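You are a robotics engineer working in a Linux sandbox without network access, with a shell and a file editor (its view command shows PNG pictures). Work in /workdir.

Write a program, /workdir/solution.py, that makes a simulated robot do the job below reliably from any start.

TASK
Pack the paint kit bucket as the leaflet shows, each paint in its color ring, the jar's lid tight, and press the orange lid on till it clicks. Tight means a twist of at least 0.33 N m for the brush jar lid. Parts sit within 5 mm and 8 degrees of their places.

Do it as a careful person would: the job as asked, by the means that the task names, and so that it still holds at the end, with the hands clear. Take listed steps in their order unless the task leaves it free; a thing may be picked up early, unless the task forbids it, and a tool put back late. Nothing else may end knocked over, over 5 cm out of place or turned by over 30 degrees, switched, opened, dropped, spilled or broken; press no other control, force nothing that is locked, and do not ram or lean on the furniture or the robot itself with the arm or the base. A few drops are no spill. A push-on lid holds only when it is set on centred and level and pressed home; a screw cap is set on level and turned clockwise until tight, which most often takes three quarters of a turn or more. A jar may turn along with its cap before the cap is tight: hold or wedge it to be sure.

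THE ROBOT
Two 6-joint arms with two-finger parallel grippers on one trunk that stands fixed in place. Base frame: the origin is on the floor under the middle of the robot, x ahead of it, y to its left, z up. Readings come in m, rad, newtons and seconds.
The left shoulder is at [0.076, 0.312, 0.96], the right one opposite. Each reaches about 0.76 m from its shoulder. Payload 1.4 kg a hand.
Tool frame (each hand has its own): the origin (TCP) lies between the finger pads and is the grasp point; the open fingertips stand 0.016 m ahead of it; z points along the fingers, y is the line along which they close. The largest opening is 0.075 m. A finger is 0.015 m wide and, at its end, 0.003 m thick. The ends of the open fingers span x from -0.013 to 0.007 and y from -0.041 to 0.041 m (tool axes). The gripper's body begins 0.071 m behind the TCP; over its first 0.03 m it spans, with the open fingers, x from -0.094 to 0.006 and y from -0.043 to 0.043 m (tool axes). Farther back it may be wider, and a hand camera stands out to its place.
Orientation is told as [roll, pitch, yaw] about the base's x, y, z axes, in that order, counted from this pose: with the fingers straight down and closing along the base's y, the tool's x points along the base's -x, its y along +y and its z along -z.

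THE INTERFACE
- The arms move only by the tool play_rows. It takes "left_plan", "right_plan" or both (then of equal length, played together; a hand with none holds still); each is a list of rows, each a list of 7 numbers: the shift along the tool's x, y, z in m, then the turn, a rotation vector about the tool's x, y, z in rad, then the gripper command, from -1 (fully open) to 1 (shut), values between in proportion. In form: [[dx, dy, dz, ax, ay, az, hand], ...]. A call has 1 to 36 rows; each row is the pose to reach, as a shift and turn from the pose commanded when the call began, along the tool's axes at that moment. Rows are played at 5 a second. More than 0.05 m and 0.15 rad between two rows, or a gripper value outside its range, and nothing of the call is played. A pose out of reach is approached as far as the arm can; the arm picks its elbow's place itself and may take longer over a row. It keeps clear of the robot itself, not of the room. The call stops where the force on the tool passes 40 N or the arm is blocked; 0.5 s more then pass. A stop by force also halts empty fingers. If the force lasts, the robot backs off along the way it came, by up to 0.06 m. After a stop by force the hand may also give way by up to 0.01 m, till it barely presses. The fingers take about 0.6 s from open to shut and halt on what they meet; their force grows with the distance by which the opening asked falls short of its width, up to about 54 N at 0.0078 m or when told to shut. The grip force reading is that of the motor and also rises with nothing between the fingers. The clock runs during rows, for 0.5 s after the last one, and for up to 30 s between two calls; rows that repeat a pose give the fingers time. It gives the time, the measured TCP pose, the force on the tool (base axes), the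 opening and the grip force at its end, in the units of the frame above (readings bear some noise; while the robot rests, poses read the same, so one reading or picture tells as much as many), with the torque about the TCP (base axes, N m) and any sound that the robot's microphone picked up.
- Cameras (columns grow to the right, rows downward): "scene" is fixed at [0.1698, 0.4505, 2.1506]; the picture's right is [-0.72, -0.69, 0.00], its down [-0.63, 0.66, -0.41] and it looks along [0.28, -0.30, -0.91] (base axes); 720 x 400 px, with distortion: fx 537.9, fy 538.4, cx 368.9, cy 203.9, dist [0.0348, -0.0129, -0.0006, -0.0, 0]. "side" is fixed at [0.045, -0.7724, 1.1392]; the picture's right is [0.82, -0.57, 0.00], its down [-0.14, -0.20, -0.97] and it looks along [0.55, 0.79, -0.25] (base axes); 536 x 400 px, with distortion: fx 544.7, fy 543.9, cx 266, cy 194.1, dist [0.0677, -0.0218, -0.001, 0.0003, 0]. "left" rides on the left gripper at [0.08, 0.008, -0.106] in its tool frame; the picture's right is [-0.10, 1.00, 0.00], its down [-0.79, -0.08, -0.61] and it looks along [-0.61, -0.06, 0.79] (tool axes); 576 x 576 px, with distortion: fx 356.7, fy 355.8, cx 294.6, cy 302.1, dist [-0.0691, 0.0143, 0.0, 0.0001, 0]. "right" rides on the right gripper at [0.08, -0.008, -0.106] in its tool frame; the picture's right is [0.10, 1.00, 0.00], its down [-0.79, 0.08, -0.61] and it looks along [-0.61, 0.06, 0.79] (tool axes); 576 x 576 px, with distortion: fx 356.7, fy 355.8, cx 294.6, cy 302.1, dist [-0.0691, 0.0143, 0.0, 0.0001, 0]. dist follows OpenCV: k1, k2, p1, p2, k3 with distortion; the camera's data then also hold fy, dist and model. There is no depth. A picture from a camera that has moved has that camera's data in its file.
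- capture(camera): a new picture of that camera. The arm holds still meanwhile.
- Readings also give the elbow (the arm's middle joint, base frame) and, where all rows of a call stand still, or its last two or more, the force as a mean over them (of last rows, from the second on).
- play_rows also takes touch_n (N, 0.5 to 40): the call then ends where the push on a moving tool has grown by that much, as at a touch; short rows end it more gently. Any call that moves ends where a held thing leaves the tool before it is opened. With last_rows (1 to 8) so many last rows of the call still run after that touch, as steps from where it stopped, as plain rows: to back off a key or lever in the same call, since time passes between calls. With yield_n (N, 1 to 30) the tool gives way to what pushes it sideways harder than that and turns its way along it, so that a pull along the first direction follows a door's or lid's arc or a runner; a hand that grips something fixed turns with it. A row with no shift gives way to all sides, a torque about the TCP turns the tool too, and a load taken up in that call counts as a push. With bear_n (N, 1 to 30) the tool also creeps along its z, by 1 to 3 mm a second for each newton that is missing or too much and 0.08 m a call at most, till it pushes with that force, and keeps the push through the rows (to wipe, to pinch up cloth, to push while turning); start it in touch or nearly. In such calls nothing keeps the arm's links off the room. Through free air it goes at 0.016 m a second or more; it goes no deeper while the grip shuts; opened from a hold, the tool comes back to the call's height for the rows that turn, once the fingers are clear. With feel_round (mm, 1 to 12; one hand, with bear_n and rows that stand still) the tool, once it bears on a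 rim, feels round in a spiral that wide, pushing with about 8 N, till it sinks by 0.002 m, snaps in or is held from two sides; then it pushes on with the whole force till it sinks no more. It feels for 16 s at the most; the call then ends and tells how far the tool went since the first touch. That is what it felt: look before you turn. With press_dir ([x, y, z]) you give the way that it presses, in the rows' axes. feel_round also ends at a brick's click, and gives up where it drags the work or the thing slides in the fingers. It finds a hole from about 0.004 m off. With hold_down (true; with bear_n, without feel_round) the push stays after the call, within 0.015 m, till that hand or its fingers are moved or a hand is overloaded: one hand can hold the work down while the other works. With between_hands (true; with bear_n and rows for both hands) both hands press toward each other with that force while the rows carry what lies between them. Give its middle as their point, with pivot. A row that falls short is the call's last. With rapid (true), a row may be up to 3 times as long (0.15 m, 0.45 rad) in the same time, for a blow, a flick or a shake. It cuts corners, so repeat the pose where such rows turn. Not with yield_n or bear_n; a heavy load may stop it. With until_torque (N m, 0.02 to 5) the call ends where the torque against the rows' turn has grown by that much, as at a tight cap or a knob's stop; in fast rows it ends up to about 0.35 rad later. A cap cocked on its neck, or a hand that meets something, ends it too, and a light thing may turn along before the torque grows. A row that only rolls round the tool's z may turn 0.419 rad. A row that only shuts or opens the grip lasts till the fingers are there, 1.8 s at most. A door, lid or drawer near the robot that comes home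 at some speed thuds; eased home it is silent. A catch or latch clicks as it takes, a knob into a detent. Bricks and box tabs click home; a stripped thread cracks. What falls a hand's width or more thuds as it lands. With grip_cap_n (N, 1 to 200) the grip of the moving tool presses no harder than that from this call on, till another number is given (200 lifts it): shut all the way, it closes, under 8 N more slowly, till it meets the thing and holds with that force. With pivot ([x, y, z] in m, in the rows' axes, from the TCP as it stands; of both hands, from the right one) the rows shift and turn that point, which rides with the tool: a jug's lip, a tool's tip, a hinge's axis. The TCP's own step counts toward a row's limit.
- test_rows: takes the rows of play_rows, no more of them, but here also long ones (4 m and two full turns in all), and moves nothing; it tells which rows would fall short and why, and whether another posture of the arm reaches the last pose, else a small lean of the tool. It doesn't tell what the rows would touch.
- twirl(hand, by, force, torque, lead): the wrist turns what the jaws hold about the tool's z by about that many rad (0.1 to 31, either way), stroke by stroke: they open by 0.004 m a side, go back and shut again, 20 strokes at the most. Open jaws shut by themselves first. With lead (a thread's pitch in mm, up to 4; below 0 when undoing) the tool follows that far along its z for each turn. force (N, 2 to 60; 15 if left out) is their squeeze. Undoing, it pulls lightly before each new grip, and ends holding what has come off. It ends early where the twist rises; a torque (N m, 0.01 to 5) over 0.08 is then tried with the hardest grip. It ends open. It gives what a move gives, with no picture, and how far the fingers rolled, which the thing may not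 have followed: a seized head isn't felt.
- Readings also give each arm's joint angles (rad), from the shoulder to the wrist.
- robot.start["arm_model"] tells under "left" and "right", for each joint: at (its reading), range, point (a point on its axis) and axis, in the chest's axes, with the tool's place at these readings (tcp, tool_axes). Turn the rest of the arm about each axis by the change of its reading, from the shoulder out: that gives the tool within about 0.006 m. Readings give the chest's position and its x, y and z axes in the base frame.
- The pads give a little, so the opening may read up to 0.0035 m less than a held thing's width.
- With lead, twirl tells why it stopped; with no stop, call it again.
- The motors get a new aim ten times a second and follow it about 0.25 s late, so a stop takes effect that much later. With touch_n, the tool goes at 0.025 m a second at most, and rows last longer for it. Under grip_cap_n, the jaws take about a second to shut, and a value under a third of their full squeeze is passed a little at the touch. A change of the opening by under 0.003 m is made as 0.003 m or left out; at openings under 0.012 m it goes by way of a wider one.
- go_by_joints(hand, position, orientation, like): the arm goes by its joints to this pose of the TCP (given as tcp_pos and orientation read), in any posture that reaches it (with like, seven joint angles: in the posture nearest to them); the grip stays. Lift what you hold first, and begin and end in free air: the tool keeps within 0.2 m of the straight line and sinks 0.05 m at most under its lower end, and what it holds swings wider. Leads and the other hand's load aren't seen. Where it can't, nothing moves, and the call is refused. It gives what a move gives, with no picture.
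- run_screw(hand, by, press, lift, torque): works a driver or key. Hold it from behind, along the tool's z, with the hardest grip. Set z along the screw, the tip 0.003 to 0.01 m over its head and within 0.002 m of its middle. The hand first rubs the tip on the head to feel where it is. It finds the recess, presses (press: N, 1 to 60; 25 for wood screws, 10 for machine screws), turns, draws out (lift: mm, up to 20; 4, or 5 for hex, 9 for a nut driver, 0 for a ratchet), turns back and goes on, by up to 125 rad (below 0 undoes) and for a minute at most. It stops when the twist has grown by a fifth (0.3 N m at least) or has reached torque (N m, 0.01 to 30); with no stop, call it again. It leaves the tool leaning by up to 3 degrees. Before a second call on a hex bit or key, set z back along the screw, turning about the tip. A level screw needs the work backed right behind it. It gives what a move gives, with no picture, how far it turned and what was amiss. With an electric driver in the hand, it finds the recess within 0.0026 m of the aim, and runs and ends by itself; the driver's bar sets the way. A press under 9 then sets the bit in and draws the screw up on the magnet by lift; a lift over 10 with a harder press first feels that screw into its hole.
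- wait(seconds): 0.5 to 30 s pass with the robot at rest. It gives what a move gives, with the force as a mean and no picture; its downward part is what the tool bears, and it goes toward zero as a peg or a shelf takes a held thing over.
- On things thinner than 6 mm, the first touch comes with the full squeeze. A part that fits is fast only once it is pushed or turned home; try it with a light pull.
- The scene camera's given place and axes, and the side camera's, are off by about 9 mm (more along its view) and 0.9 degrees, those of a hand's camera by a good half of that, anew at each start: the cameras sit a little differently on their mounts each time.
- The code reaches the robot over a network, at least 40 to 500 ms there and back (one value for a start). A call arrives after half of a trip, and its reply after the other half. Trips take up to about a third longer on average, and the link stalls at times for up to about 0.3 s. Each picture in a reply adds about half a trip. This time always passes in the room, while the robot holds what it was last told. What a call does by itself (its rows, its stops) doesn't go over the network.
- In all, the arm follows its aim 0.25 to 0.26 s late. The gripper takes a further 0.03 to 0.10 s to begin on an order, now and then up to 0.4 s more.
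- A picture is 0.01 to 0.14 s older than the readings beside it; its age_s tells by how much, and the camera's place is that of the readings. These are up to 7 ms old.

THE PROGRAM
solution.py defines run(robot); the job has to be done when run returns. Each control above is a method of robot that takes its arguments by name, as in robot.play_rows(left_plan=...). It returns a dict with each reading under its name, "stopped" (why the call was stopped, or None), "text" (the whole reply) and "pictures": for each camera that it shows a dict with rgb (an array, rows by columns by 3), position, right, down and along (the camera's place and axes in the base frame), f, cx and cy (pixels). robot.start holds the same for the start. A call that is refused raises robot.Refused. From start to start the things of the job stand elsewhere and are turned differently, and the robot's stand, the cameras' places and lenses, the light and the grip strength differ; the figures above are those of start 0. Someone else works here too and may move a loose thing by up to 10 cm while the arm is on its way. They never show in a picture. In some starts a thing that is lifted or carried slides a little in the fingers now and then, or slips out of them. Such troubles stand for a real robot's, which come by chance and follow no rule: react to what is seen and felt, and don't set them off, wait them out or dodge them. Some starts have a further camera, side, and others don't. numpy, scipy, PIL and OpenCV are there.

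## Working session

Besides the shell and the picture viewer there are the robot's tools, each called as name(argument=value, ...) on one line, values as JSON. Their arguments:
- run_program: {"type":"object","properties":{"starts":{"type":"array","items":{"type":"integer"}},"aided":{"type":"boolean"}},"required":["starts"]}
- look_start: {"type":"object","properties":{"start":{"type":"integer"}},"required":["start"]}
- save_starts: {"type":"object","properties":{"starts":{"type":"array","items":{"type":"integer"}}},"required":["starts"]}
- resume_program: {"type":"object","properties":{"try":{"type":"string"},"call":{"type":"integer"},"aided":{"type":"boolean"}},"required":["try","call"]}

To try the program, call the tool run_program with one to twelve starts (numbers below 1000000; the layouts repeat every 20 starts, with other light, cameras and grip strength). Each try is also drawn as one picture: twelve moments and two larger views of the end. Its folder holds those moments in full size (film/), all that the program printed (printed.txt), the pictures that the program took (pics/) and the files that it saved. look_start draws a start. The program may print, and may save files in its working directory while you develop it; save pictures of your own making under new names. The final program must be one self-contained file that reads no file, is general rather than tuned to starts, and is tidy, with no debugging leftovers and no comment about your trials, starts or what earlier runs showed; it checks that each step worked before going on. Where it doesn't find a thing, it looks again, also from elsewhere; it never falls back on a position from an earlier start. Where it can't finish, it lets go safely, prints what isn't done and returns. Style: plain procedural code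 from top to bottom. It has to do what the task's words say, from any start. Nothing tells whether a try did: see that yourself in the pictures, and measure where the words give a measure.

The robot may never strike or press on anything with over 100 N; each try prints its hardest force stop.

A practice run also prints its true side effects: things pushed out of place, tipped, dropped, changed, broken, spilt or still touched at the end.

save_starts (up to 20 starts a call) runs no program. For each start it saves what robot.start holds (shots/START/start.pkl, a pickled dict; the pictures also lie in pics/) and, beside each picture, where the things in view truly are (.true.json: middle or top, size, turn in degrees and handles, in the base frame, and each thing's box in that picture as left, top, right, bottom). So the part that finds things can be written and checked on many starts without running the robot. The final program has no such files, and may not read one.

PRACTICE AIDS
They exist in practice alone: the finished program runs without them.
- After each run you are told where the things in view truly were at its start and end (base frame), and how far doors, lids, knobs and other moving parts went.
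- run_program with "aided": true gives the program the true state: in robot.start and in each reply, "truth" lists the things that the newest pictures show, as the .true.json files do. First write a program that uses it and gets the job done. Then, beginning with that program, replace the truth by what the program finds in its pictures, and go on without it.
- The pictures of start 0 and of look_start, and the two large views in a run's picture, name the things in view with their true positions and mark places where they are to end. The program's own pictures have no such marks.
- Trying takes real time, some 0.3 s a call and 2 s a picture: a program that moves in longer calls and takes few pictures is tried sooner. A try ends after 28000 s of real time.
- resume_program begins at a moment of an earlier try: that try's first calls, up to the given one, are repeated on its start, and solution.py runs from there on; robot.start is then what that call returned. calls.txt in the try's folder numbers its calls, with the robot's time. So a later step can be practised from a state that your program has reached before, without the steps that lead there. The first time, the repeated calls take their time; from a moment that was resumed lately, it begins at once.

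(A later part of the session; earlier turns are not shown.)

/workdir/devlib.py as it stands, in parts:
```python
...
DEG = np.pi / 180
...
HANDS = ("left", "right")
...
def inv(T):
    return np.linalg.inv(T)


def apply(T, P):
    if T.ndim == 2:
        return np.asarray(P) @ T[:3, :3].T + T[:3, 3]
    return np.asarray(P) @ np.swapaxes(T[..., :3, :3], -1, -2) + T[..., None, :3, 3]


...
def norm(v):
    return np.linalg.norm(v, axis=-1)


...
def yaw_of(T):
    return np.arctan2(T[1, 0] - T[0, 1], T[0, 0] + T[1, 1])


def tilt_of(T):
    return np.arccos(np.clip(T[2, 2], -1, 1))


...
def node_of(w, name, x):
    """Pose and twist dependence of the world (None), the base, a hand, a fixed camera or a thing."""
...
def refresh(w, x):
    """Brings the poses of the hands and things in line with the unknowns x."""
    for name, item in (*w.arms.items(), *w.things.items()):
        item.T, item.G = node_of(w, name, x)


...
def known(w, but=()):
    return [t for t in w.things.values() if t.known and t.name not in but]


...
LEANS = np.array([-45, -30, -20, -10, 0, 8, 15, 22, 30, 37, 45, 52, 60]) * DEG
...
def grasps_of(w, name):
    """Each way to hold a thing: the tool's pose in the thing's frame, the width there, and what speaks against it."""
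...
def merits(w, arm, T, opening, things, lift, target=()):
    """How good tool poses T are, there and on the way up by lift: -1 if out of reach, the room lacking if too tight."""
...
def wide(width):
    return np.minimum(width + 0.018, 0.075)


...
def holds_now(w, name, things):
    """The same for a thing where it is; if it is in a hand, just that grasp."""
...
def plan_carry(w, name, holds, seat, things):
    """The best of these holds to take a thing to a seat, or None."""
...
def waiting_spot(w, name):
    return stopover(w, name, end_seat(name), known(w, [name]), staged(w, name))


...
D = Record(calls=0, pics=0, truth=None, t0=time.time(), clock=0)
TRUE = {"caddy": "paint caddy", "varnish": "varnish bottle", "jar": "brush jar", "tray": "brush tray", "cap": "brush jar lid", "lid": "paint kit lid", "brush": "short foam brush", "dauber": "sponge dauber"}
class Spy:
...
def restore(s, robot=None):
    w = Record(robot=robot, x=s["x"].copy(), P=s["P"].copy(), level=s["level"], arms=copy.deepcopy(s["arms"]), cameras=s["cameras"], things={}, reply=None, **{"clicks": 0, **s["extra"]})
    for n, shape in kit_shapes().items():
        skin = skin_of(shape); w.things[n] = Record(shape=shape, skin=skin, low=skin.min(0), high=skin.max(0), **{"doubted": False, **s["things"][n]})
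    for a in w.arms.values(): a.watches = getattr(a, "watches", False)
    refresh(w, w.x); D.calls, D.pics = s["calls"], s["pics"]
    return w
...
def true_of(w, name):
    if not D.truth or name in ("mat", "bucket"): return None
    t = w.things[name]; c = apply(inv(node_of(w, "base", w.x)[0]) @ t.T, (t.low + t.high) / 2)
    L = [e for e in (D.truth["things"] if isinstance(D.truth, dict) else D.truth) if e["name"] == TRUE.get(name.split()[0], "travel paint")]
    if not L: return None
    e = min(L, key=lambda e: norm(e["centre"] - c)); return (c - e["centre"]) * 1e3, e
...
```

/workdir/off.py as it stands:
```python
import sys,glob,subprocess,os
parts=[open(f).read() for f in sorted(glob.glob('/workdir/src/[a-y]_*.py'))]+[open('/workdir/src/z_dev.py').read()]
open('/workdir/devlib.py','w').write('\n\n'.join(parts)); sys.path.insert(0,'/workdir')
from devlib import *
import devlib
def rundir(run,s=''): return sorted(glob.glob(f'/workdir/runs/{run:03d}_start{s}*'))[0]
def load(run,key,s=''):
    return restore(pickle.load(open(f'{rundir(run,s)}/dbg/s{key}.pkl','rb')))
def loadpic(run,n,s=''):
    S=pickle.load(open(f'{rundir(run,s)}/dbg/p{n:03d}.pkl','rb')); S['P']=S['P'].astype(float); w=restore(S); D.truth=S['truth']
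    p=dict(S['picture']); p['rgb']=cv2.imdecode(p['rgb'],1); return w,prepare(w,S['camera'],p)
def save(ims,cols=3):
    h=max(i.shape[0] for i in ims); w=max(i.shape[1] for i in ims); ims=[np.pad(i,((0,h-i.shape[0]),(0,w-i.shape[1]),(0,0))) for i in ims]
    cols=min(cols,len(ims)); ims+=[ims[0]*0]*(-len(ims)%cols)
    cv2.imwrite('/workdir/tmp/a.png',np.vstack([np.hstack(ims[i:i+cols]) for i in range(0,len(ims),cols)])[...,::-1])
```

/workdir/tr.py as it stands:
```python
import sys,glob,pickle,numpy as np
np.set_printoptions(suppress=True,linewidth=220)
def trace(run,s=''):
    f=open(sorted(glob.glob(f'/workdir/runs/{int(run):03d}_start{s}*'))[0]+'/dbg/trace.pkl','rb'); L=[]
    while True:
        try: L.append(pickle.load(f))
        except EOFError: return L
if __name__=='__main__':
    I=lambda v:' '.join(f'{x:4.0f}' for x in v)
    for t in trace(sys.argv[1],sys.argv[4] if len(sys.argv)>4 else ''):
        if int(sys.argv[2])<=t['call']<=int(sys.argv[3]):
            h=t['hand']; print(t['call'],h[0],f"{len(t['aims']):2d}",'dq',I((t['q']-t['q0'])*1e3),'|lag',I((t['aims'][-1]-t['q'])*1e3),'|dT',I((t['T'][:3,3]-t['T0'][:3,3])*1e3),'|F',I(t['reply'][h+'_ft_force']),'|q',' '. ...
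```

```bash
cd /workdir; grep -l "left the tool" runs/*/dbg/log.txt | while read f; do echo "$f: $(grep -B12 'left the tool' $f | grep -o 'set [a-z]* [12]*\|\[[0-9]*\]   ! ' | tr '\n' ' ')"; done; cat > tmp/x.py <<'E'
from off import *
import glob
for d in sorted(glob.glob('/workdir/runs/04[06]_start*')):
    run,s=int(d.split('/')[-1][:3]),d.split('start')[1]; last={}; out=[]
    fs=sorted(glob.glob(d+'/dbg/p*.pkl')); w=None
    for f in fs:
        S=pickle.load(open(f,'rb'))
        if not S['truth']: continue
        D.truth=S['truth']
        if w is None: w=restore(S)
        else:
            w.x,w.arms,w.level=S['x'],S['arms'],S['level']
            for n,t in S['things'].items(): vars(w.things[n]).update(t)
            refresh(w,w.x)
        ref=[true_of(w,n) for n in('caddy','tray','lid') if w.things[n].known and w.things[n].parent not in HANDS]
        for h,a in w.arms.items():
            n=a.holds
            if not n or n=='bucket' or n.startswith('dauber'): last[h]=None; continue
            r=true_of(w,n)
            if r is None: continue
            L=D.truth['things'] if isinstance(D.truth,dict) else D.truth
            c=apply(inv(a.T)@node_of(w,'base',w.x)[0],np.array(r[1]['centre']))*1e3
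            t=w.things[n]; c0=apply(inv(a.T)@t.T,(t.low+t.high)/2)*1e3
            ez=r[0][2]-np.median([x[0][2] for x in ref if x])
            if abs(ez)>6 and last.get(h)!=n: out.append(f"{n}@{S['pics']} ez {ez:.0f} exy {r[0][:2]-np.median([x[0][:2] for x in ref if x],0)} tilt {r[1]['tilt']}/{tilt_of(t.T)/DEG:.0f}"); last[h]=n
    print(run,s,out)
E
./r tmp/x.py
```

```text
runs/040_start13/dbg/log.txt: set bucket  [140]   !  
runs/046_start20/dbg/log.txt: set brush 1 [26]   !  set brush 2 [75]   !  
40 11 ['brush 2@15 ez 9 exy [-3.2  0.2] tilt 20/1', 'purple@124 ez 7 exy [ 5.1 -2.2] tilt 1/1', 'blue@175 ez 7 exy [3.3 0.8] tilt 8/8']
40 13 ['green@173 ez -7 exy [-2.9 -2.1] tilt 5/1']
40 14 []
40 15 ['tray@182 ez 6 exy [-0.8 -2.5] tilt 39/40']
40 16 []
40 17 []
40 18 ['brush 2@16 ez 6 exy [-1.9  3.8] tilt 0/0', 'cap@63 ez 10 exy [-1.6 -2.7] tilt 10/10', 'blue@141 ez -7 exy [-3.1 -0.1] tilt 2/5']
40 19 ['brush 2@16 ez 7 exy [-6.7  4.6] tilt 1/1']
46 20 ['jar@141 ez 8 exy [ 2.8 -1. ] tilt 34/35', 'yellow@161 ez 16 exy [0.4 1.9] tilt 3/4']
46 21 ['brush 1@155 ez 7 exy [7.2 1.1] tilt 3/2']
46 22 ['jar@56 ez 6 exy [ 3.3 -2.5] tilt 3/4']
46 23 ['cap@70 ez -6 exy [6.1 8.2] tilt 3/9']
46 24 ['lid@186 ez 22 exy [ -25.1 -212.5] tilt 14/2']
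46 25 ['tray@153 ez 10 exy [-0.8 -1.8] tilt 0/0']
46 26 ['brush 2@15 ez 7 exy [-7.7 -0.1] tilt 1/0']
46 27 []
46 28 ['jar@70 ez 12 exy [ 6.9 -0.8] tilt 36/37']
46 29 []
46 30 []
46 32 ['tray@177 ez 6 exy [-0.7 -0.5] tilt 0/0', 'brush 1@192 ez 6 exy [15.6 10.7] tilt 10/1', 'lid@328 ez -7 exy [-1.8 -2.3] tilt 1/1']
```

```bash
cd /workdir; ./lg 46 20 | awk '/STEP 18 /,/STEP 19 /' | cut -c1-150 | head -22; python tr.py 40 136 146 13;  ./lg 40 13 | awk '/STEP 13 /,/STEP 14 /' | cut -c1-150 | head -30;  python tr.py 46 24 27 20; python tr.py 46 73 76 20; cat > tmp/x.py <<'E'
from off import *
for n in (69,70,71,72):
    w,pic=loadpic(46,n,'28'); a=w.arms['left']
    print(n,true_of(w,'jar')[1],true_of(w,'cap')[1]['centre'],a.T[:3,3]*1e3,a.opening,a.T[:3,:3].T.round(2).tolist())
E
./r tmp/x.py
```

```text
[605] == STEP 18 pack yellow real 1589
[605] take yellow at [459.2 387.9 -0.1] left merit 4.8 lean 20 bearing 96
[609] look 158 l all 0.70 | yellow 0.70/47 err [7.7 4.1 -4.9] tilt 0.0/0
[612] look 159 l all 0.66 low:green0.4/19 | yellow 0.61/72 err [7.7 4. -4.8] tilt 0.0/0
[616] look 160 l all 0.66 low:green0.2/16 | yellow 0.56/68 err [7.7 3.9 -4.7] tilt 0.0/0
[620] shut 24.8
[620] take -> True
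[620] set yellow w 24.8 on caddy [419.7 -48.4 7.7]
[624] look 161 l all 0.73 low:yellow0.4/48 | yellow 0.38/48 err [-1.3 0.2 14.6] rel tilt 4.0/3
[629] look 162 l all 0.60 low:yellow0.2/40 | yellow 0.17/40 err [-1.5 -0.9 13.4] rel tilt 1.2/1
[633] look 163 l all 0.62 low:yellow0.3/49 | yellow 0.35/49 err [-1.6 -0.2 13.3] rel tilt 2.3/2
[637] look 164 l all 0.61 | yellow 0.42/38 err [-2.1 -1.5 13.6] rel tilt 2.6/3
[641] look 165 l all 0.60 low:yellow0.3/41 | yellow 0.34/41 err [-1.8 -1.6 12.7] rel tilt 2.1/2
[646] lower False from [-0.4 -1.8 4.1] to [2.2 -10.2 34.2] q2 1.24 drop 12 Fz 5.9->12.7
[649] look 166 l all 0.60 low:yellow0.3/35 | yellow 0.26/35 err [-2.9 -3.5 12.9] rel tilt 4.0/1
[653] look 167 l all 0.60 | yellow 0.52/29 err [-1.9 -1.1 14.8] rel tilt 3.6/3
[657] look 168 l all 0.60 low:yellow0.2/31 | yellow 0.23/31 err [-2.6 -1.4 14.6] rel tilt 2.5/2
[661] look 169 l all 0.61 | yellow 0.56/25 err [-2.2 -0.5 14. ] rel tilt 2.7/3
[665] look 170 l all 0.63 | yellow 0.50/20 err [-2. -0.7 13.3] rel tilt 2.4/2
[669] look 171 l all 0.62 | yellow 0.33/15 err [-2.4 -0.2 14. ] rel tilt 2.3/2
[673] look 172 l all 0.59 | yellow 0.27/15 err [-2.3 -0.3 14. ] rel tilt 1.9/2
[677] look 173 l all 0.63 | yellow 0.27/15 err [-1.6 0.2 13.2] rel tilt 1.5/2
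136 l  8 dq   -1   -2   19  -13   -5   -7 |lag    7  -25    1   -6    9  -12 |dT   -1    1   -4 |F    7   -2    0 |q 0.39 0.97 0.85 0.76 1.77 0.31
137 l  1 dq   -1    2   -1    0    0    2 |lag    1   -2    1   -0   -0   -2 |dT    0   -0   -0 |F   -3    1    0 |q 0.39 0.97 0.85 0.76 1.77 0.31
138 l  3 dq   -1    1   -3    3   -1   -1 |lag    2   -4    4   -4    1   -1 |dT    0   -0    1 |F   -4    1   -0 |q 0.39 0.98 0.85 0.76 1.77 0.31
139 l  3 dq   -1   36 -205  178    3   -2 |lag    2    4   -0    3   -2    1 |dT    1   -0   35 |F   -6    4   -2 |q 0.39 1.01 0.64 0.94 1.77 0.31
140 l  9 dq    1   12   17    5    5    1 |lag  247 -714 1068 -370  117  227 |dT   -5    3  -12 |F    4   -1    1 |q 0.39 1.02 0.66 0.95 1.77 0.31
141 l  3 dq   -1  -38  -67   78    0   -0 |lag    1  -42   44  -46   13    0 |dT   -3    1   35 |F    6   -3    2 |q 0.39 0.98 0.59 1.02 1.78 0.31
142 l  8 dq  124 -637  811  -78 -186 -316 |lag    5  -22   16  -19  -11  -13 |dT -166   -7   52 |F    4   -1    2 |q 0.51 0.35 1.40 0.95 1.59 -0.01
143 l  3 dq   -0   -1    7   -6   -3   -1 |lag    6  -21    8  -13   -9  -12 |dT   -0   -0   -1 |F    4   -2    2 |q 0.51 0.35 1.41 0.94 1.59 -0.01
146 l  9 dq -109  590 -678  -51  217  381 |lag   -9   26  -19  -10   12   12 |dT  170   -5  -57 |F   -6    4   -2 |q 0.40 0.94 0.73 0.89 1.80 0.37
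[124] == STEP 13 pack bucket real 498
[124] take bucket at [628.8 -0.5 0.2] left merit 5.3 lean 30 bearing 0
[128] look 33 l all 0.73 | bucket 0.77/221
[133] look 34 l all 0.57 | bucket 0.60/141
[138] shut 2.6
[138] take -> True
[138] set bucket w 2.6 on None [455. -30. 0.]
[140] ! play_rows {} stopped in row 1 (left hand): the held thing left the tool; the commanded pose is now the measured one
[140] set_down -> False
[140] NOTE LOST bucket at [621.4 2.9 20.9]
[140] hunt bucket
[144] look 35 l all 0.80 | bucket 0.91/184
[145] look 36 l all 0.80 | bucket 0.90/181
[145] hunt -> None
[145] take bucket at [631.5 -0.4 0.1] left merit 5.5 lean 30 bearing 4
[147] look 37 l all 0.72 | bucket 0.74/228
[152] look 38 l all 0.62 | bucket 0.59/155
[156] look 39 l all 0.56 | bucket 0.47/119
[158] shut 2.6
[158] take -> True
[158] set bucket w 2.6 on None [455. -30. 0.]
[162] look 40 l all 0.80 | bucket 0.61/72
[166] look 41 l all 0.78 | bucket 0.58/72
[167] lower True from [1.6 -2. 3.9] to [2.6 -2.3 1.6] drop 0 Fz -2.1->1.0
[171] look 42 l all 0.82 | bucket 0.79/220
[171] set_down -> True
[171] == STEP 14 pack caddy real 592
24 r  2 dq   -1   -1    1    1   -1    1 |lag    1    1   -1   -1    1   -1 |dT   -0    0    0 |F   -1   -0    0 |q 0.69 0.94 1.28 0.73 1.45 -0.84
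25 r  3 dq   -1   -2    3   -3   -2   -1 |lag    2    3   -4    1    3    0 |dT   -0   -0   -0 |F    0   -1   -0 |q 0.68 0.94 1.29 0.73 1.45 -0.84
26 r  8 dq   -0 -141 -315  456    2   -0 |lag    3   38 -123  104    1    0 |dT   -1    0  140 |F    0   -0   -1 |q 0.68 0.80 0.97 1.18 1.45 -0.84
27 r 11 dq  -24 -355  272   -6  103  874 |lag   -5  -28   19  -16   12   12 |dT  -64  -37   76 |F    4    4    1 |q 0.66 0.44 1.24 1.18 1.55 0.03
73 r  2 dq    1   -0   -2    4    2    0 |lag   -1    0    2   -4   -2   -0 |dT    0    0    0 |F   -0   -0    1 |q 0.68 0.85 1.50 0.30 1.64 -0.89
74 r  3 dq    0    0   -0    0    0    0 |lag   -1   -0    3   -4   -2   -1 |dT    0    0    0 |F   -1   -1    0 |q 0.68 0.85 1.50 0.30 1.64 -0.89
75 r  5 dq    0 -162 -120  286    2   -1 |lag   -2  -21  -35   27   -4    1 |dT   -2   -1   95 |F   -1   -0   -3 |q 0.68 0.69 1.38 0.58 1.64 -0.90
76 r 12 dq  -98 -139 -306  648 -101  923 |lag   -4  -30  -10    7  -10   12 |dT  -79  -46  116 |F   -0   -0   -1 |q 0.58 0.55 1.08 1.23 1.54 0.03
69 {'name': 'brush jar', 'centre': [0.418, -0.03, 1.02], 'size': [0.042, 0.042, 0.076], 'yaw': 120.0, 'tilt': 36, 'foot_top_z': [0.973, 1.067]} [0.404, -0.045, 1.049] [391.1  62.3 258.5] 0.0749 [[0.48, 0.26, -0.84], [0.78, 0.3, 0.55], [0.39, -0.92, -0.05]]
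70 {'name': 'brush jar', 'centre': [0.411, -0.038, 1.025], 'size': [0.042, 0.042, 0.076], 'yaw': 115.0, 'tilt': 36, 'foot_top_z': [0.977, 1.072]} [0.397, -0.053, 1.053] [423.1 -21.6 261.9] 0.04 [[0.48, 0.27, -0.83], [0.78, 0.3, 0.55], [0.4, -0.92, -0.06]]
71 {'name': 'brush jar', 'centre': [0.411, -0.038, 1.021], 'size': [0.042, 0.042, 0.076], 'yaw': 115.0, 'tilt': 36, 'foot_top_z': [0.974, 1.069]} [0.398, -0.053, 1.05] [422.2 -20.2 259.7] 0.04 [[0.48, 0.27, -0.84], [0.78, 0.3, 0.54], [0.4, -0.91, -0.07]]
72 {'name': 'brush jar', 'centre': [0.416, -0.037, 1.016], 'size': [0.042, 0.042, 0.076], 'yaw': 119.0, 'tilt': 38, 'foot_top_z': [0.968, 1.064]} [0.404, -0.056, 1.043] [424.4 -18.  254.9] 0.04 [[0.46, 0.29, -0.84], [0.79, 0.31, 0.53], [0.42, -0.91, -0.08]]
```

```bash
cd /workdir; ./lg 46 27 | cut -c1-170 | head -40; python m.py 46 s=start27 6 7 8 9 10 11 12 13 c=4 k=0.8; ./pe 46 23 16
```

```text
[1] locate -> ['lid', 'bucket', 'caddy', 'tray']
[3] look 2 l all 0.76
[5] look 3 l all 0.76
[8] look 4 r all 0.91
[10] look 5 r all 0.89
[10] locate -> []
[10] locate -> ['cap', 'dauber 1', 'red', 'dauber 2', 'blue', 'green', 'orange', 'yellow', 'jar', 'brush 2', 'brush 1', 'purple', 'varnish']
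[10] survey mat[600.3 -2.7] lid[676.2 287.8] caddy[514.6 -290. ] tray[690.4 -294.9] bucket[639.3 -4.7] cap[463.6 132.2] brush 1[508.7 -8.7] brush 2[453.9 -9.2] dauber 1[5
[10] == STEP 0 clea brush 1 real 315
[10] take brush 1 at [508.7 -8.7 -0. ] right merit 5.1 lean 21 bearing 92
[13] look 6 r all 0.46 low:brush 10.0/83 | brush 1 0.00/83 err [-25.6 -50.5 1.9] tilt 0.0/0
[13] take -> False
[13] hunt brush 1
[16] look 7 r all 0.85 low:brush 10.0/93 | brush 1 0.00/93 err [-25.6 -50.2 1.5] tilt 0.0/0
[16] locate -> ['brush 1']
[17] look 8 r all 0.90 | brush 1 0.64/86 err [10.8 0.5 1. ] tilt 0.0/0
[17] hunt -> None
[17] take brush 1 at [545.1 42. -0. ] right merit 4.2 lean 28 bearing 93
[20] look 9 r all 0.68 | brush 1 0.58/83 err [11. 0.8 0.5] tilt 0.0/0
[20] take -> False
[20] Traceback (most recent call last):
 File "solution.py", line 2064, in run
 say(f"== STEP {i} {action.__name__[:4]} {name} real {time.time() - D.t0:.0f}"); action(w, name)
 ~~~~~~^^^^^^^^^
 File "solution.py", line 1880, in clear_for_bucket
 carry(w, name, waiting_spot)
 ~~~~~^^^^^^^^^^^^^^^^^^^^^^^
 File "solution.py", line 1654, in carry
 raise RuntimeError(f"the {name} could not be brought to its place")
RuntimeError: the brush 1 could not be brought to its place

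[22] END real 363
64 0.89/18 err [0. 0.1 0.2] t 0.9/2	[244]  False from [0.7 -0. 0.2] to [-2.6 -1.8 8.1] q2 1.23  Fz 0.9->6.5
72 0.95/19 err [-0.5 1.9 -0.9] t 12.4/15	[265]  False from [-0.9 0.3 1.1] to [-2. -0.2 6.6] q2 1.38  Fz 1.5->5.1
80 0.75/20 err [-0. 0.8 0.3] t 2.5/12	[286]  False from [-0.2 1. -1.5] to [-0.7 0.7 11.2] q2 1.52  Fz 1.6->8.9
84 0.95/20 err [-0.9 0.4 -0.1] t 1.8/11	[296]  False from [1.6 -1. -1.1] to [1.9 -0.2 11.4] q2 1.51  Fz 1.4->10.1
92 1.00/20 err [-0.6 -0.6 0.4] t 4.1/10	[320]  False from [-1.5 -2.7 -1.4] to [-1.2 -1.7 6.6] q2 1.47  Fz 0.2->1.7
98 0.95/20 err [-0.3 -0.9 0.3] t 2.3/8	[333]  False from [-1.7 -0.2 2.3] to [-1.9 -2.3 8. ] q2 1.43  Fz 0.5->7.6
102 0.95/19 err [-0.4 -1.2 0.7] t 2.9/7	[343]  False from [1.9 1. -0.2] to [-0.7 -1.7 10.2] q2 1.41  Fz 0.7->9.1
106 0.91/22 err [0.2 -1.3 0.3] t 2.9/6	[354]  False from [1.2 -2.1 0.3] to [-2.6 -5.1 9.4] q2 1.38  Fz 0.3->7.9
110 0.91/22 err [0.7 -1.5 0. ] t 1.7/5	[364]  False from [-1.6 -2.4 1. ] to [-0.6 -3. 8.9] q2 1.35  Fz 0.1->4.9
114 0.95/21 err [1. -1.8 0.8] t 2.8/5	[375]  False from [-1.3 2.4 1.9] to [-2.2 -0.5 9.8] q2 1.32  Fz 0.7->7.6
119 0.87/15 err [-2. -1.9 1.9] t 1.1/3	[393]  True from [-0.8 -0.5 -0.2] to [-1.8 -2. 1.9] q2 1.32  Fz 0.7->3.5
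132 0.57/40 err [-2.1 -0.1 1.5] t 0.9/0	[497]  True from [-0.5 -0.6 -1.1] to [-2.1 -2. 11.1] q2 1.07  Fz 0.4->1.0[ WARN:0@0.045] global loadsave.cpp:275 findDecoder imread_('/workdir/runs/046_start27/dbg/p010.jpg'): can't open/read file: check file path/integrity
Traceback (most recent call last):
  File "/workdir/m.py", line 14, in <module>
    elif im.shape[0]==576: im=im[:500]
         ^^^^^^^^
AttributeError: 'NoneType' object has no attribute 'shape'
```

View /workdir/tmp/a.png

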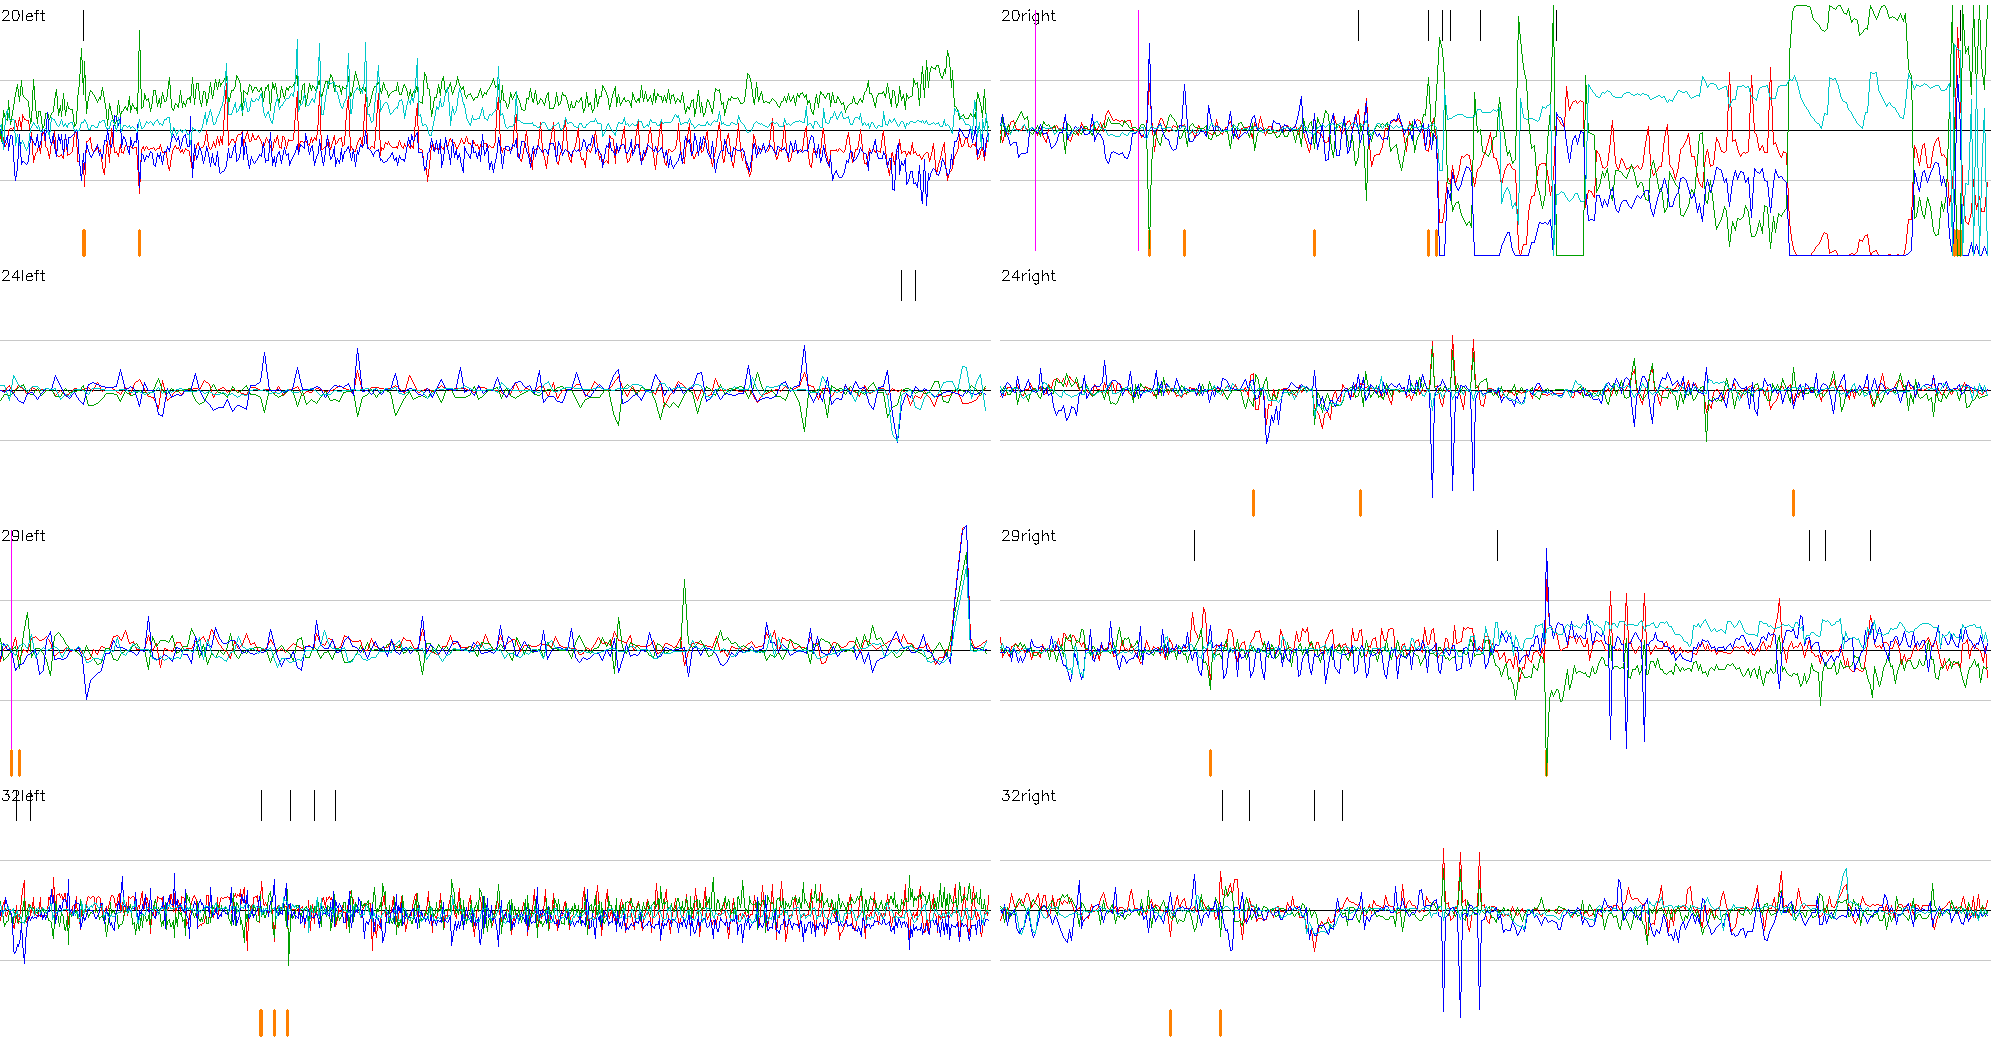

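```bash
cd /workdir; python m.py 46 s=start27 6 7 8 9 c=4 k=0.8; cat > tmp/x.py <<'E'
from off import *
w=load(46,'end','27'); n='brush 1'; t=w.things[n]; print(t.T[:3,3]*1e3,yaw_of(t.T)/DEG,w.things['bucket'].T[:3,3]*1e3,yaw_of(w.things['bucket'].T)/DEG, w.things['brush 2'].T[:3,3]*1e3)
things=known(w,[n]); grasps,widths,against=grasps_of(w,n)
for arm in w.arms.values():
    m=merits(w,arm,(t.T@grasps)[:,None],wide(widths)[:,None],things,0.03,[t])[:,0]
    print(arm.name); print(np.where(m<0,m*1e3,m).reshape(-1,len(LEANS)).clip(-99))
print([ (h.arm.name,len(h.merit)) for h in holds_now(w,n,things)])
print(plan_carry(w,n,holds_now(w,n,things),waiting_spot(w,n),things))
E
./r tmp/x.py
```

```text
[541.3  41.4   0. ] 5.544983232437037 [628.   -0.    0.3] 5.073054158681007 [454.  -10.1   0.1]
left
[[-99.  -99.  -99.  -99.  -99.  -99.  -99.  -99.  -99.  -99.  -99.  -99.  -99. ]
 [-99.  -99.  -99.  -99.  -99.  -99.  -99.  -99.  -99.  -99.  -99.  -99.  -99. ]
 [-99.  -99.  -99.  -99.  -99.  -99.  -99.  -99.  -99.  -99.  -99.  -99.  -99. ]
 [-99.  -99.  -99.  -99.  -99.  -99.  -99.  -99.  -99.  -99.  -99.  -99.  -99. ]
 [-23.3  -2.7 -99.  -99.  -99.  -99.  -99.  -99.  -99.  -99.  -99.  -99.  -99. ]
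 [-99.  -99.  -99.  -99.  -99.  -99.  -99.  -34.6 -34.5 -34.3 -31.6 -24.9 -20.4]
 [-99.  -99.  -99.  -99.  -99.  -99.  -99.  -99.  -99.  -99.  -99.  -36.9 -27.9]
 [-99.  -99.  -99.  -99.   -2.   -2.7  -2.8  -2.9  -2.6 -10.1 -17.1 -18.7 -19.1]
 [-99.  -99.  -99.  -99.  -99.  -99.  -99.  -99.  -99.  -99.  -99.  -99.  -99. ]
 [-99.  -99.  -99.   -3.1  -1.7  -3.2  -1.6  -2.6  -2.6  -5.5 -14.6 -19.5 -19.1]]
right
[[-99.  -99.  -99.  -99.  -99.  -99.  -99.  -99.  -99.  -99.  -35.1 -35.4 -35.5]
 [-99.  -99.  -99.  -99.  -99.  -99.  -99.  -99.  -99.  -99.  -99.  -99.  -99. ]
 [-99.  -99.  -99.  -99.  -99.   -3.   -2.8  -2.9  -2.6  -4.8  -2.6  -6.3 -16.5]
 [-99.  -99.  -99.  -99.  -99.  -99.  -99.  -99.  -99.  -99.  -99.  -99.  -99. ]
 [-99.  -99.  -99.  -99.   -1.7  -3.2  -1.8  -2.6  -3.1  -3.2  -2.2  -4.2 -13.7]
 [-35.5 -35.5 -99.  -99.  -99.  -99.  -99.  -99.  -99.  -99.  -99.  -99.  -99. ]
 [-99.  -99.  -99.  -99.  -99.  -99.  -99.  -99.  -99.  -99.  -99.  -99.  -99. ]
 [-20.9  -6.5  -2.3  -2.7 -99.  -99.  -99.  -99.  -99.  -99.  -99.  -99.  -99. ]
 [-99.  -99.  -99.  -99.  -99.  -99.  -99.  -99.  -99.  -99.  -99.  -99.  -99. ]
 [-23.3  -2.4  -2.8  -3.1 -99.  -99.  -99.  -99.  -99.  -99.  -99.  -99.  -99. ]]
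[]
None
```

View /workdir/tmp/a.png

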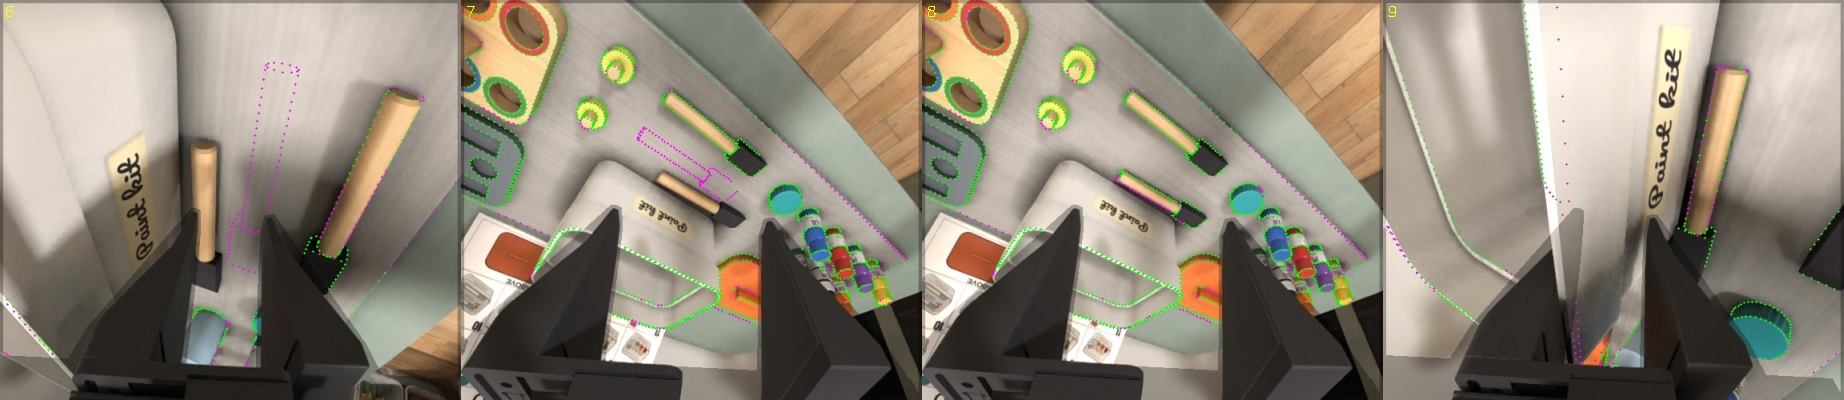

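```bash
cd /workdir; cat > tmp/x.py <<'E'
from off import *
import glob
for d in sorted(glob.glob('/workdir/runs/0[34]*_start*')):
    run,s=int(d.split('/')[-1][:3]),d.split('start')[1]; prev=None; out=[]
    for f in sorted(glob.glob(d+'/dbg/p*.pkl')):
        S=pickle.load(open(f,'rb'))
        if not S['truth']: continue
        L=S['truth']['things'] if isinstance(S['truth'],dict) else S['truth']
        held=[a.holds for a in S['arms'].values() if a.holds]
        if prev and not held and not prev[1] and len(L)==len(prev[0]):
            for a,b in zip(prev[0],L):
                dd=np.subtract(b['centre'],a['centre'])
                if norm(dd[:2])>0.015 and abs(dd[2])<0.003 and a['name']==b['name'] and not(a['name']=='paint kit lid' and dd[0]<-0.1): out.append(f"{a['name']}@{S['pics']} {np.array(a['centre'][:2])*1e3}{dd[:2]*1e3} yaw{b['yaw']-a['yaw']:.0f}")
        prev=L,held
    if out: print(run,s,out)
E
./r tmp/x.py; for s in 22 25; do ./lg 46 $s | awk '/STEP 13 /,/STEP 14 /' | cut -c1-150 | head -9; done
```

```text
33 0 ['paint caddy@123 [432. -66.][-11. -18.] yaw-5', 'paint caddy@124 [421. -84.][ -5. -21.] yaw-13']
36 5 ['paint caddy@355 [443. -47.][14. -7.] yaw-5']
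36 7 ['paint caddy@76 [471. -35.][21.  7.] yaw3', 'brush jar@76 [ 439. -104.][26.  6.] yaw-1', 'brush jar lid@76 [ 439. -104.][26.  6.] yaw-14', 'paint caddy@90 [489. -43.][18.  2.] yaw-1', 'brush jar@90 [ 461. -116.][20.  4.] yaw-16', 'brush jar lid@90 [ 461. -116.][20.  4.] yaw325', 'paint caddy@91 [507. -41.][-18. -16.] yaw-6', 'brush jar@91 [ 481. -112.][-28. -15.] yaw-1', 'brush jar lid@91 [ 481. -112.][-28. -15.] yaw-1']
36 9 ['sponge dauber@34 [ 450. -140.][90.  9.] yaw9']
40 14 ['brush tray@157 [ 687. -295.][ 18. -21.] yaw4']
40 16 ['brush tray@200 [ 680. -295.][20. 46.] yaw0', 'brush tray@202 [ 700. -249.][19.  2.] yaw-1', 'brush tray@208 [ 727. -246.][-56.  -4.] yaw2']
40 18 ['brush tray@59 [ 680. -295.][-6. 77.] yaw0']
40 19 ['brush tray@131 [ 680. -295.][20. 51.] yaw0']
46 20 ['short foam brush@21 [501. -10.][ -2. -29.] yaw-32']
46 26 ['brush tray@151 [ 680. -295.][-58. -10.] yaw1']
46 27 ['short foam brush@6 [500. -10.][35. 52.] yaw3']
[137] == STEP 13 pack bucket real 611
[137] take bucket at [641.4 -2.9 0.2] left merit 5.2 lean 37 bearing -1
[140] look 36 l all 0.70 | bucket 0.70/220
[140] locate -> []
[144] look 37 l all 0.45 low:bucket0.3/109 | bucket 0.29/109
[145] take -> False
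[145] hunt bucket
[150] look 38 r all 0.88 | bucket 0.85/171
[151] look 39 r all 0.88 | bucket 0.87/172
[137] == STEP 13 pack bucket real 557
[137] take bucket at [638.4 -9.1 0.2] left merit 5.2 lean 37 bearing -0
[140] look 35 l all 0.87 | bucket 0.92/235
[145] look 36 l all 0.46 low:bucket0.3/106 | bucket 0.25/106
[146] take -> False
[146] hunt bucket
[150] look 37 r all 0.93 | bucket 0.98/174
[151] look 38 r all 0.93 | bucket 0.98/174
[151] hunt -> None
```

```bash
cd /workdir; cat build.py sub.py; cat bench.py | head -60; cp -r src tmp/src_ctx10; grep -n "STEP [0-4] " runs/046_start29/dbg/log.txt; head -c 1500 runs/046_start29/calls.txt
```

```text
import sys,glob
parts=[open(f).read().rstrip('\n') for f in sorted(glob.glob('/workdir/src/[a-y]_*.py'))]
open('/workdir/lib.py','w').write('\n\n\n'.join(parts)+'\n')
if len(sys.argv)>1 and sys.argv[1]=='final': open('/workdir/solution.py','w').write('\n\n\n'.join(parts)+'\n')
elif len(sys.argv)>1:
    parts.append(open('/workdir/src/z_dev.py').read())
    for a in sys.argv[1:]:
        if a.endswith('.py'): parts.append(open(a).read())
        elif '=' in a: parts.append(a)
    open('/workdir/solution.py','w').write('\n\n\n'.join(parts)+'\n')
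def sub(f,a,b,n=1):
    f='/workdir/src/'+f if '/' not in f else f
    s=open(f).read(); assert s.count(a)>=1,(f,a); open(f,'w').write(s.replace(a,b) if n==0 else s.replace(a,b,n))
# bench.py [variant.py ...] [only=jar,cap] [v]: replays the looks of held things, error of foot vs seat against the truth
import sys,re,glob,os,pickle
from off import *
import devlib as L
from multiprocessing import Pool
RUNS=[r for a in sys.argv if a.startswith('runs=') for r in a[5:].split(',')] or ['036']
for a in sys.argv[1:]:
    if a.endswith('.py'): exec(open(a).read(),L.__dict__)
    elif a.startswith('x:'): exec(a[2:],L.__dict__)
only=[x for a in sys.argv if a.startswith('only=') for x in a[5:].split(',')]
def episodes():
    E=[]
    for d in [d for r in RUNS for d in sorted(glob.glob(f'/workdir/runs/{r}_*'))]:
        cur=None
        for l in open(d+'/dbg/log.txt'):
            m=re.search(r'\] set (.*) w [\d.]+ on (\w+)',l)
            if m and m.group(2) in ('caddy','jar','tray') and not (E and E[-1][:2]==(d,m.group(1)) and not took): cur=(d,m.group(1),[]); E.append(cur); took=False
            elif 'take ->' in l: took=True
            elif 'set_down ->' in l or 'lower True' in l: cur=None
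            elif cur and re.search(r'look (\d+) ',l) and len(cur[2])<8: cur[2].append(int(re.search(r'look (\d+) ',l).group(1)))
    return [e for e in E if e[2] and not (e[0].endswith('036_start10') and e[1] in ('brush 2','dauber 1')) and (not only or kind(e[1]) in only)]
def kind(n): return 'paint' if n in PAINTS else n.split()[0]
def error(w,name):
    seat=SEATS[name]; a,b=true_of(w,name),true_of(w,seat.parent)
    if not a or not b: return np.full(3,np.nan)
    par=w.things[seat.parent]; e=a[0]-b[0]
    if seat.parent!='jar':
        yt=b[1]['yaw']*DEG+np.pi/2; d=wrap(yaw_of(par.T)-yt,np.pi); r=par.T[:3,:3]@seat.local[:3,3]
        e=e-np.cross(Z*d,r)*1e3
    return e
def one(e):
    d,name,ns=e; out=[]
    for i,n in enumerate(ns):
        S=pickle.load(open(f'{d}/dbg/p{n:03d}.pkl','rb')); S['P']=S['P'].astype(float); D.truth=S['truth']; p=dict(S['picture']); p['rgb']=cv2.imdecode(p['rgb'],1)
        if i==0: w=restore(S); w.random=np.random.default_rng(1)
        else:
            for h,arm in w.arms.items():
                o=S['arms'][h]; keep,sh=np.exp(-(norm(o.q-arm.q)+0.08*(norm(o.q-arm.q)>0))/0.6),arm.slots[2]
                w.x[sh]*=keep; w.P[sh,:]*=keep; w.P[:,sh]*=keep; loosen(w,sh,SHAKE*np.sqrt(1-keep**2)); arm.q,arm.way,arm.opening=o.q,o.way,o.opening
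            refresh(w,w.x)
        L.take_picture=lambda w,c:L.prepare(w,c,p); pic=L._look(w,S['camera'])
        out.append((n,error(w,name),pic.support.get(name,(0,0))[0],pic.support.get(SEATS[name].parent,(0,0))[0]))
        if 'draw' in sys.argv: cv2.imwrite(f'/workdir/tmp/bn_{d.split("start")[1]}_{n}.png',overlay(w,pic,1.5)[...,::-1])
    return out
if __name__=='__main__':
    E=episodes(); R=Pool(2).map(one,E,1); K={}
    for e,r in zip(E,R):
        r=r[1:] or r; err=np.array([x[1] for x in r]); K.setdefault(kind(e[1]),[]).append((np.nanmean(norm(err[:,:2])**2),*np.nanmean(err,0),np.mean([x[2] for x in r]),np.mean([x[3] for x in r])))
        if 'v' in sys.argv: print(e[0].split('_')[1],e[1],r[0][0],' '.join(f'({x[1][0]:.1f} {x[1][1]:.1f} {x[1][2]:.1f})' for x in (r[0],r[len(r)//2],r[-1])),f'{r[-1][2]:.2f} {r[-1][3]:.2f}')
    print(' | '.join(f'{k}[{len(v)}] rms {np.sqrt(np.nanmean(np.array(v)[:,0])):.2f} max {np.sqrt(np.nanmax(np.array(v)[:,0])):.1f} m{np.nanmean(v,0)[1:4]} s{np.mean(v,0)[4]:.2f}/{np.mean(v,0)[5]:.2f}' for k,v in K.items()).replace(' | ','\n'))
9:[11] == STEP 0 clea brush 1 real 324
23:[38] == STEP 1 clea brush 2 real 390
37:[71] == STEP 2 clea cap real 441
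51:[101] == STEP 3 clea dauber 1 real 513
64:[128] == STEP 4 clea dauber 2 real 565
1 4.0 s play_rows
2 4.1 s capture
3 25.1 s play_rows
4 25.1 s capture
5 28.1 s play_rows
6 28.2 s capture
7 32.1 s play_rows
8 34.9 s play_rows
9 35.0 s capture
10 38.1 s play_rows
11 38.2 s capture
12 71.4 s play_rows
13 71.5 s capture
14 74.1 s play_rows
15 75.9 s play_rows
16 76.0 s capture
17 78.8 s play_rows
18 81.1 s play_rows
19 83.5 s play_rows
20 83.6 s capture
21 86.2 s play_rows
22 88.5 s play_rows
23 90.7 s play_rows
24 90.8 s capture
25 92.1 s play_rows
26 93.5 s play_rows
27 95.8 s play_rows
28 100.4 s play_rows
29 103.4 s play_rows
30 103.4 s capture
31 106.5 s play_rows
32 107.9 s play_rows
33 107.9 s capture
34 110.3 s play_rows
35 111.1 s play_rows
36 112.4 s play_rows
37 114.2 s play_rows
38 114.3 s capture
39 117.4 s play_rows
40 121.0 s play_rows
41 123.4 s play_rows
42 123.5 s capture
43 126.1 s play_rows
44 128.2 s play_rows
45 130.0 s play_rows
46 130.1 s capture
47 132.7 s play_rows
48 135.2 s play_rows
49 137.6 s play_rows
50 137.7 s capture
51 140.2 s play_rows
52 142.8 s play_rows
53 145.2 s play_rows
54 145.3 s capture
55 147.8 s play_rows
56 150.2 s play_rows
57 152.4 s play_rows
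58 153.3 s play_rows
59 154.7 s play_rows
60 156.4 s play_rows
61 159.4 s play_rows
62 161.8 s play_rows
63 161.9 s capture
64 165.0 s play_rows
65 166.3 s play_rows
66 166.4 s capture
67 168.8 s play_rows
68 169.6 s play_rows
69 170.8 s play_rows
70 172.6 s play_rows
71 172.7 s capture
72 176.6 s play_rows
73 179.7 s play_rows
74 182.1 s play_rows
75 182.2 s capture
76 
```

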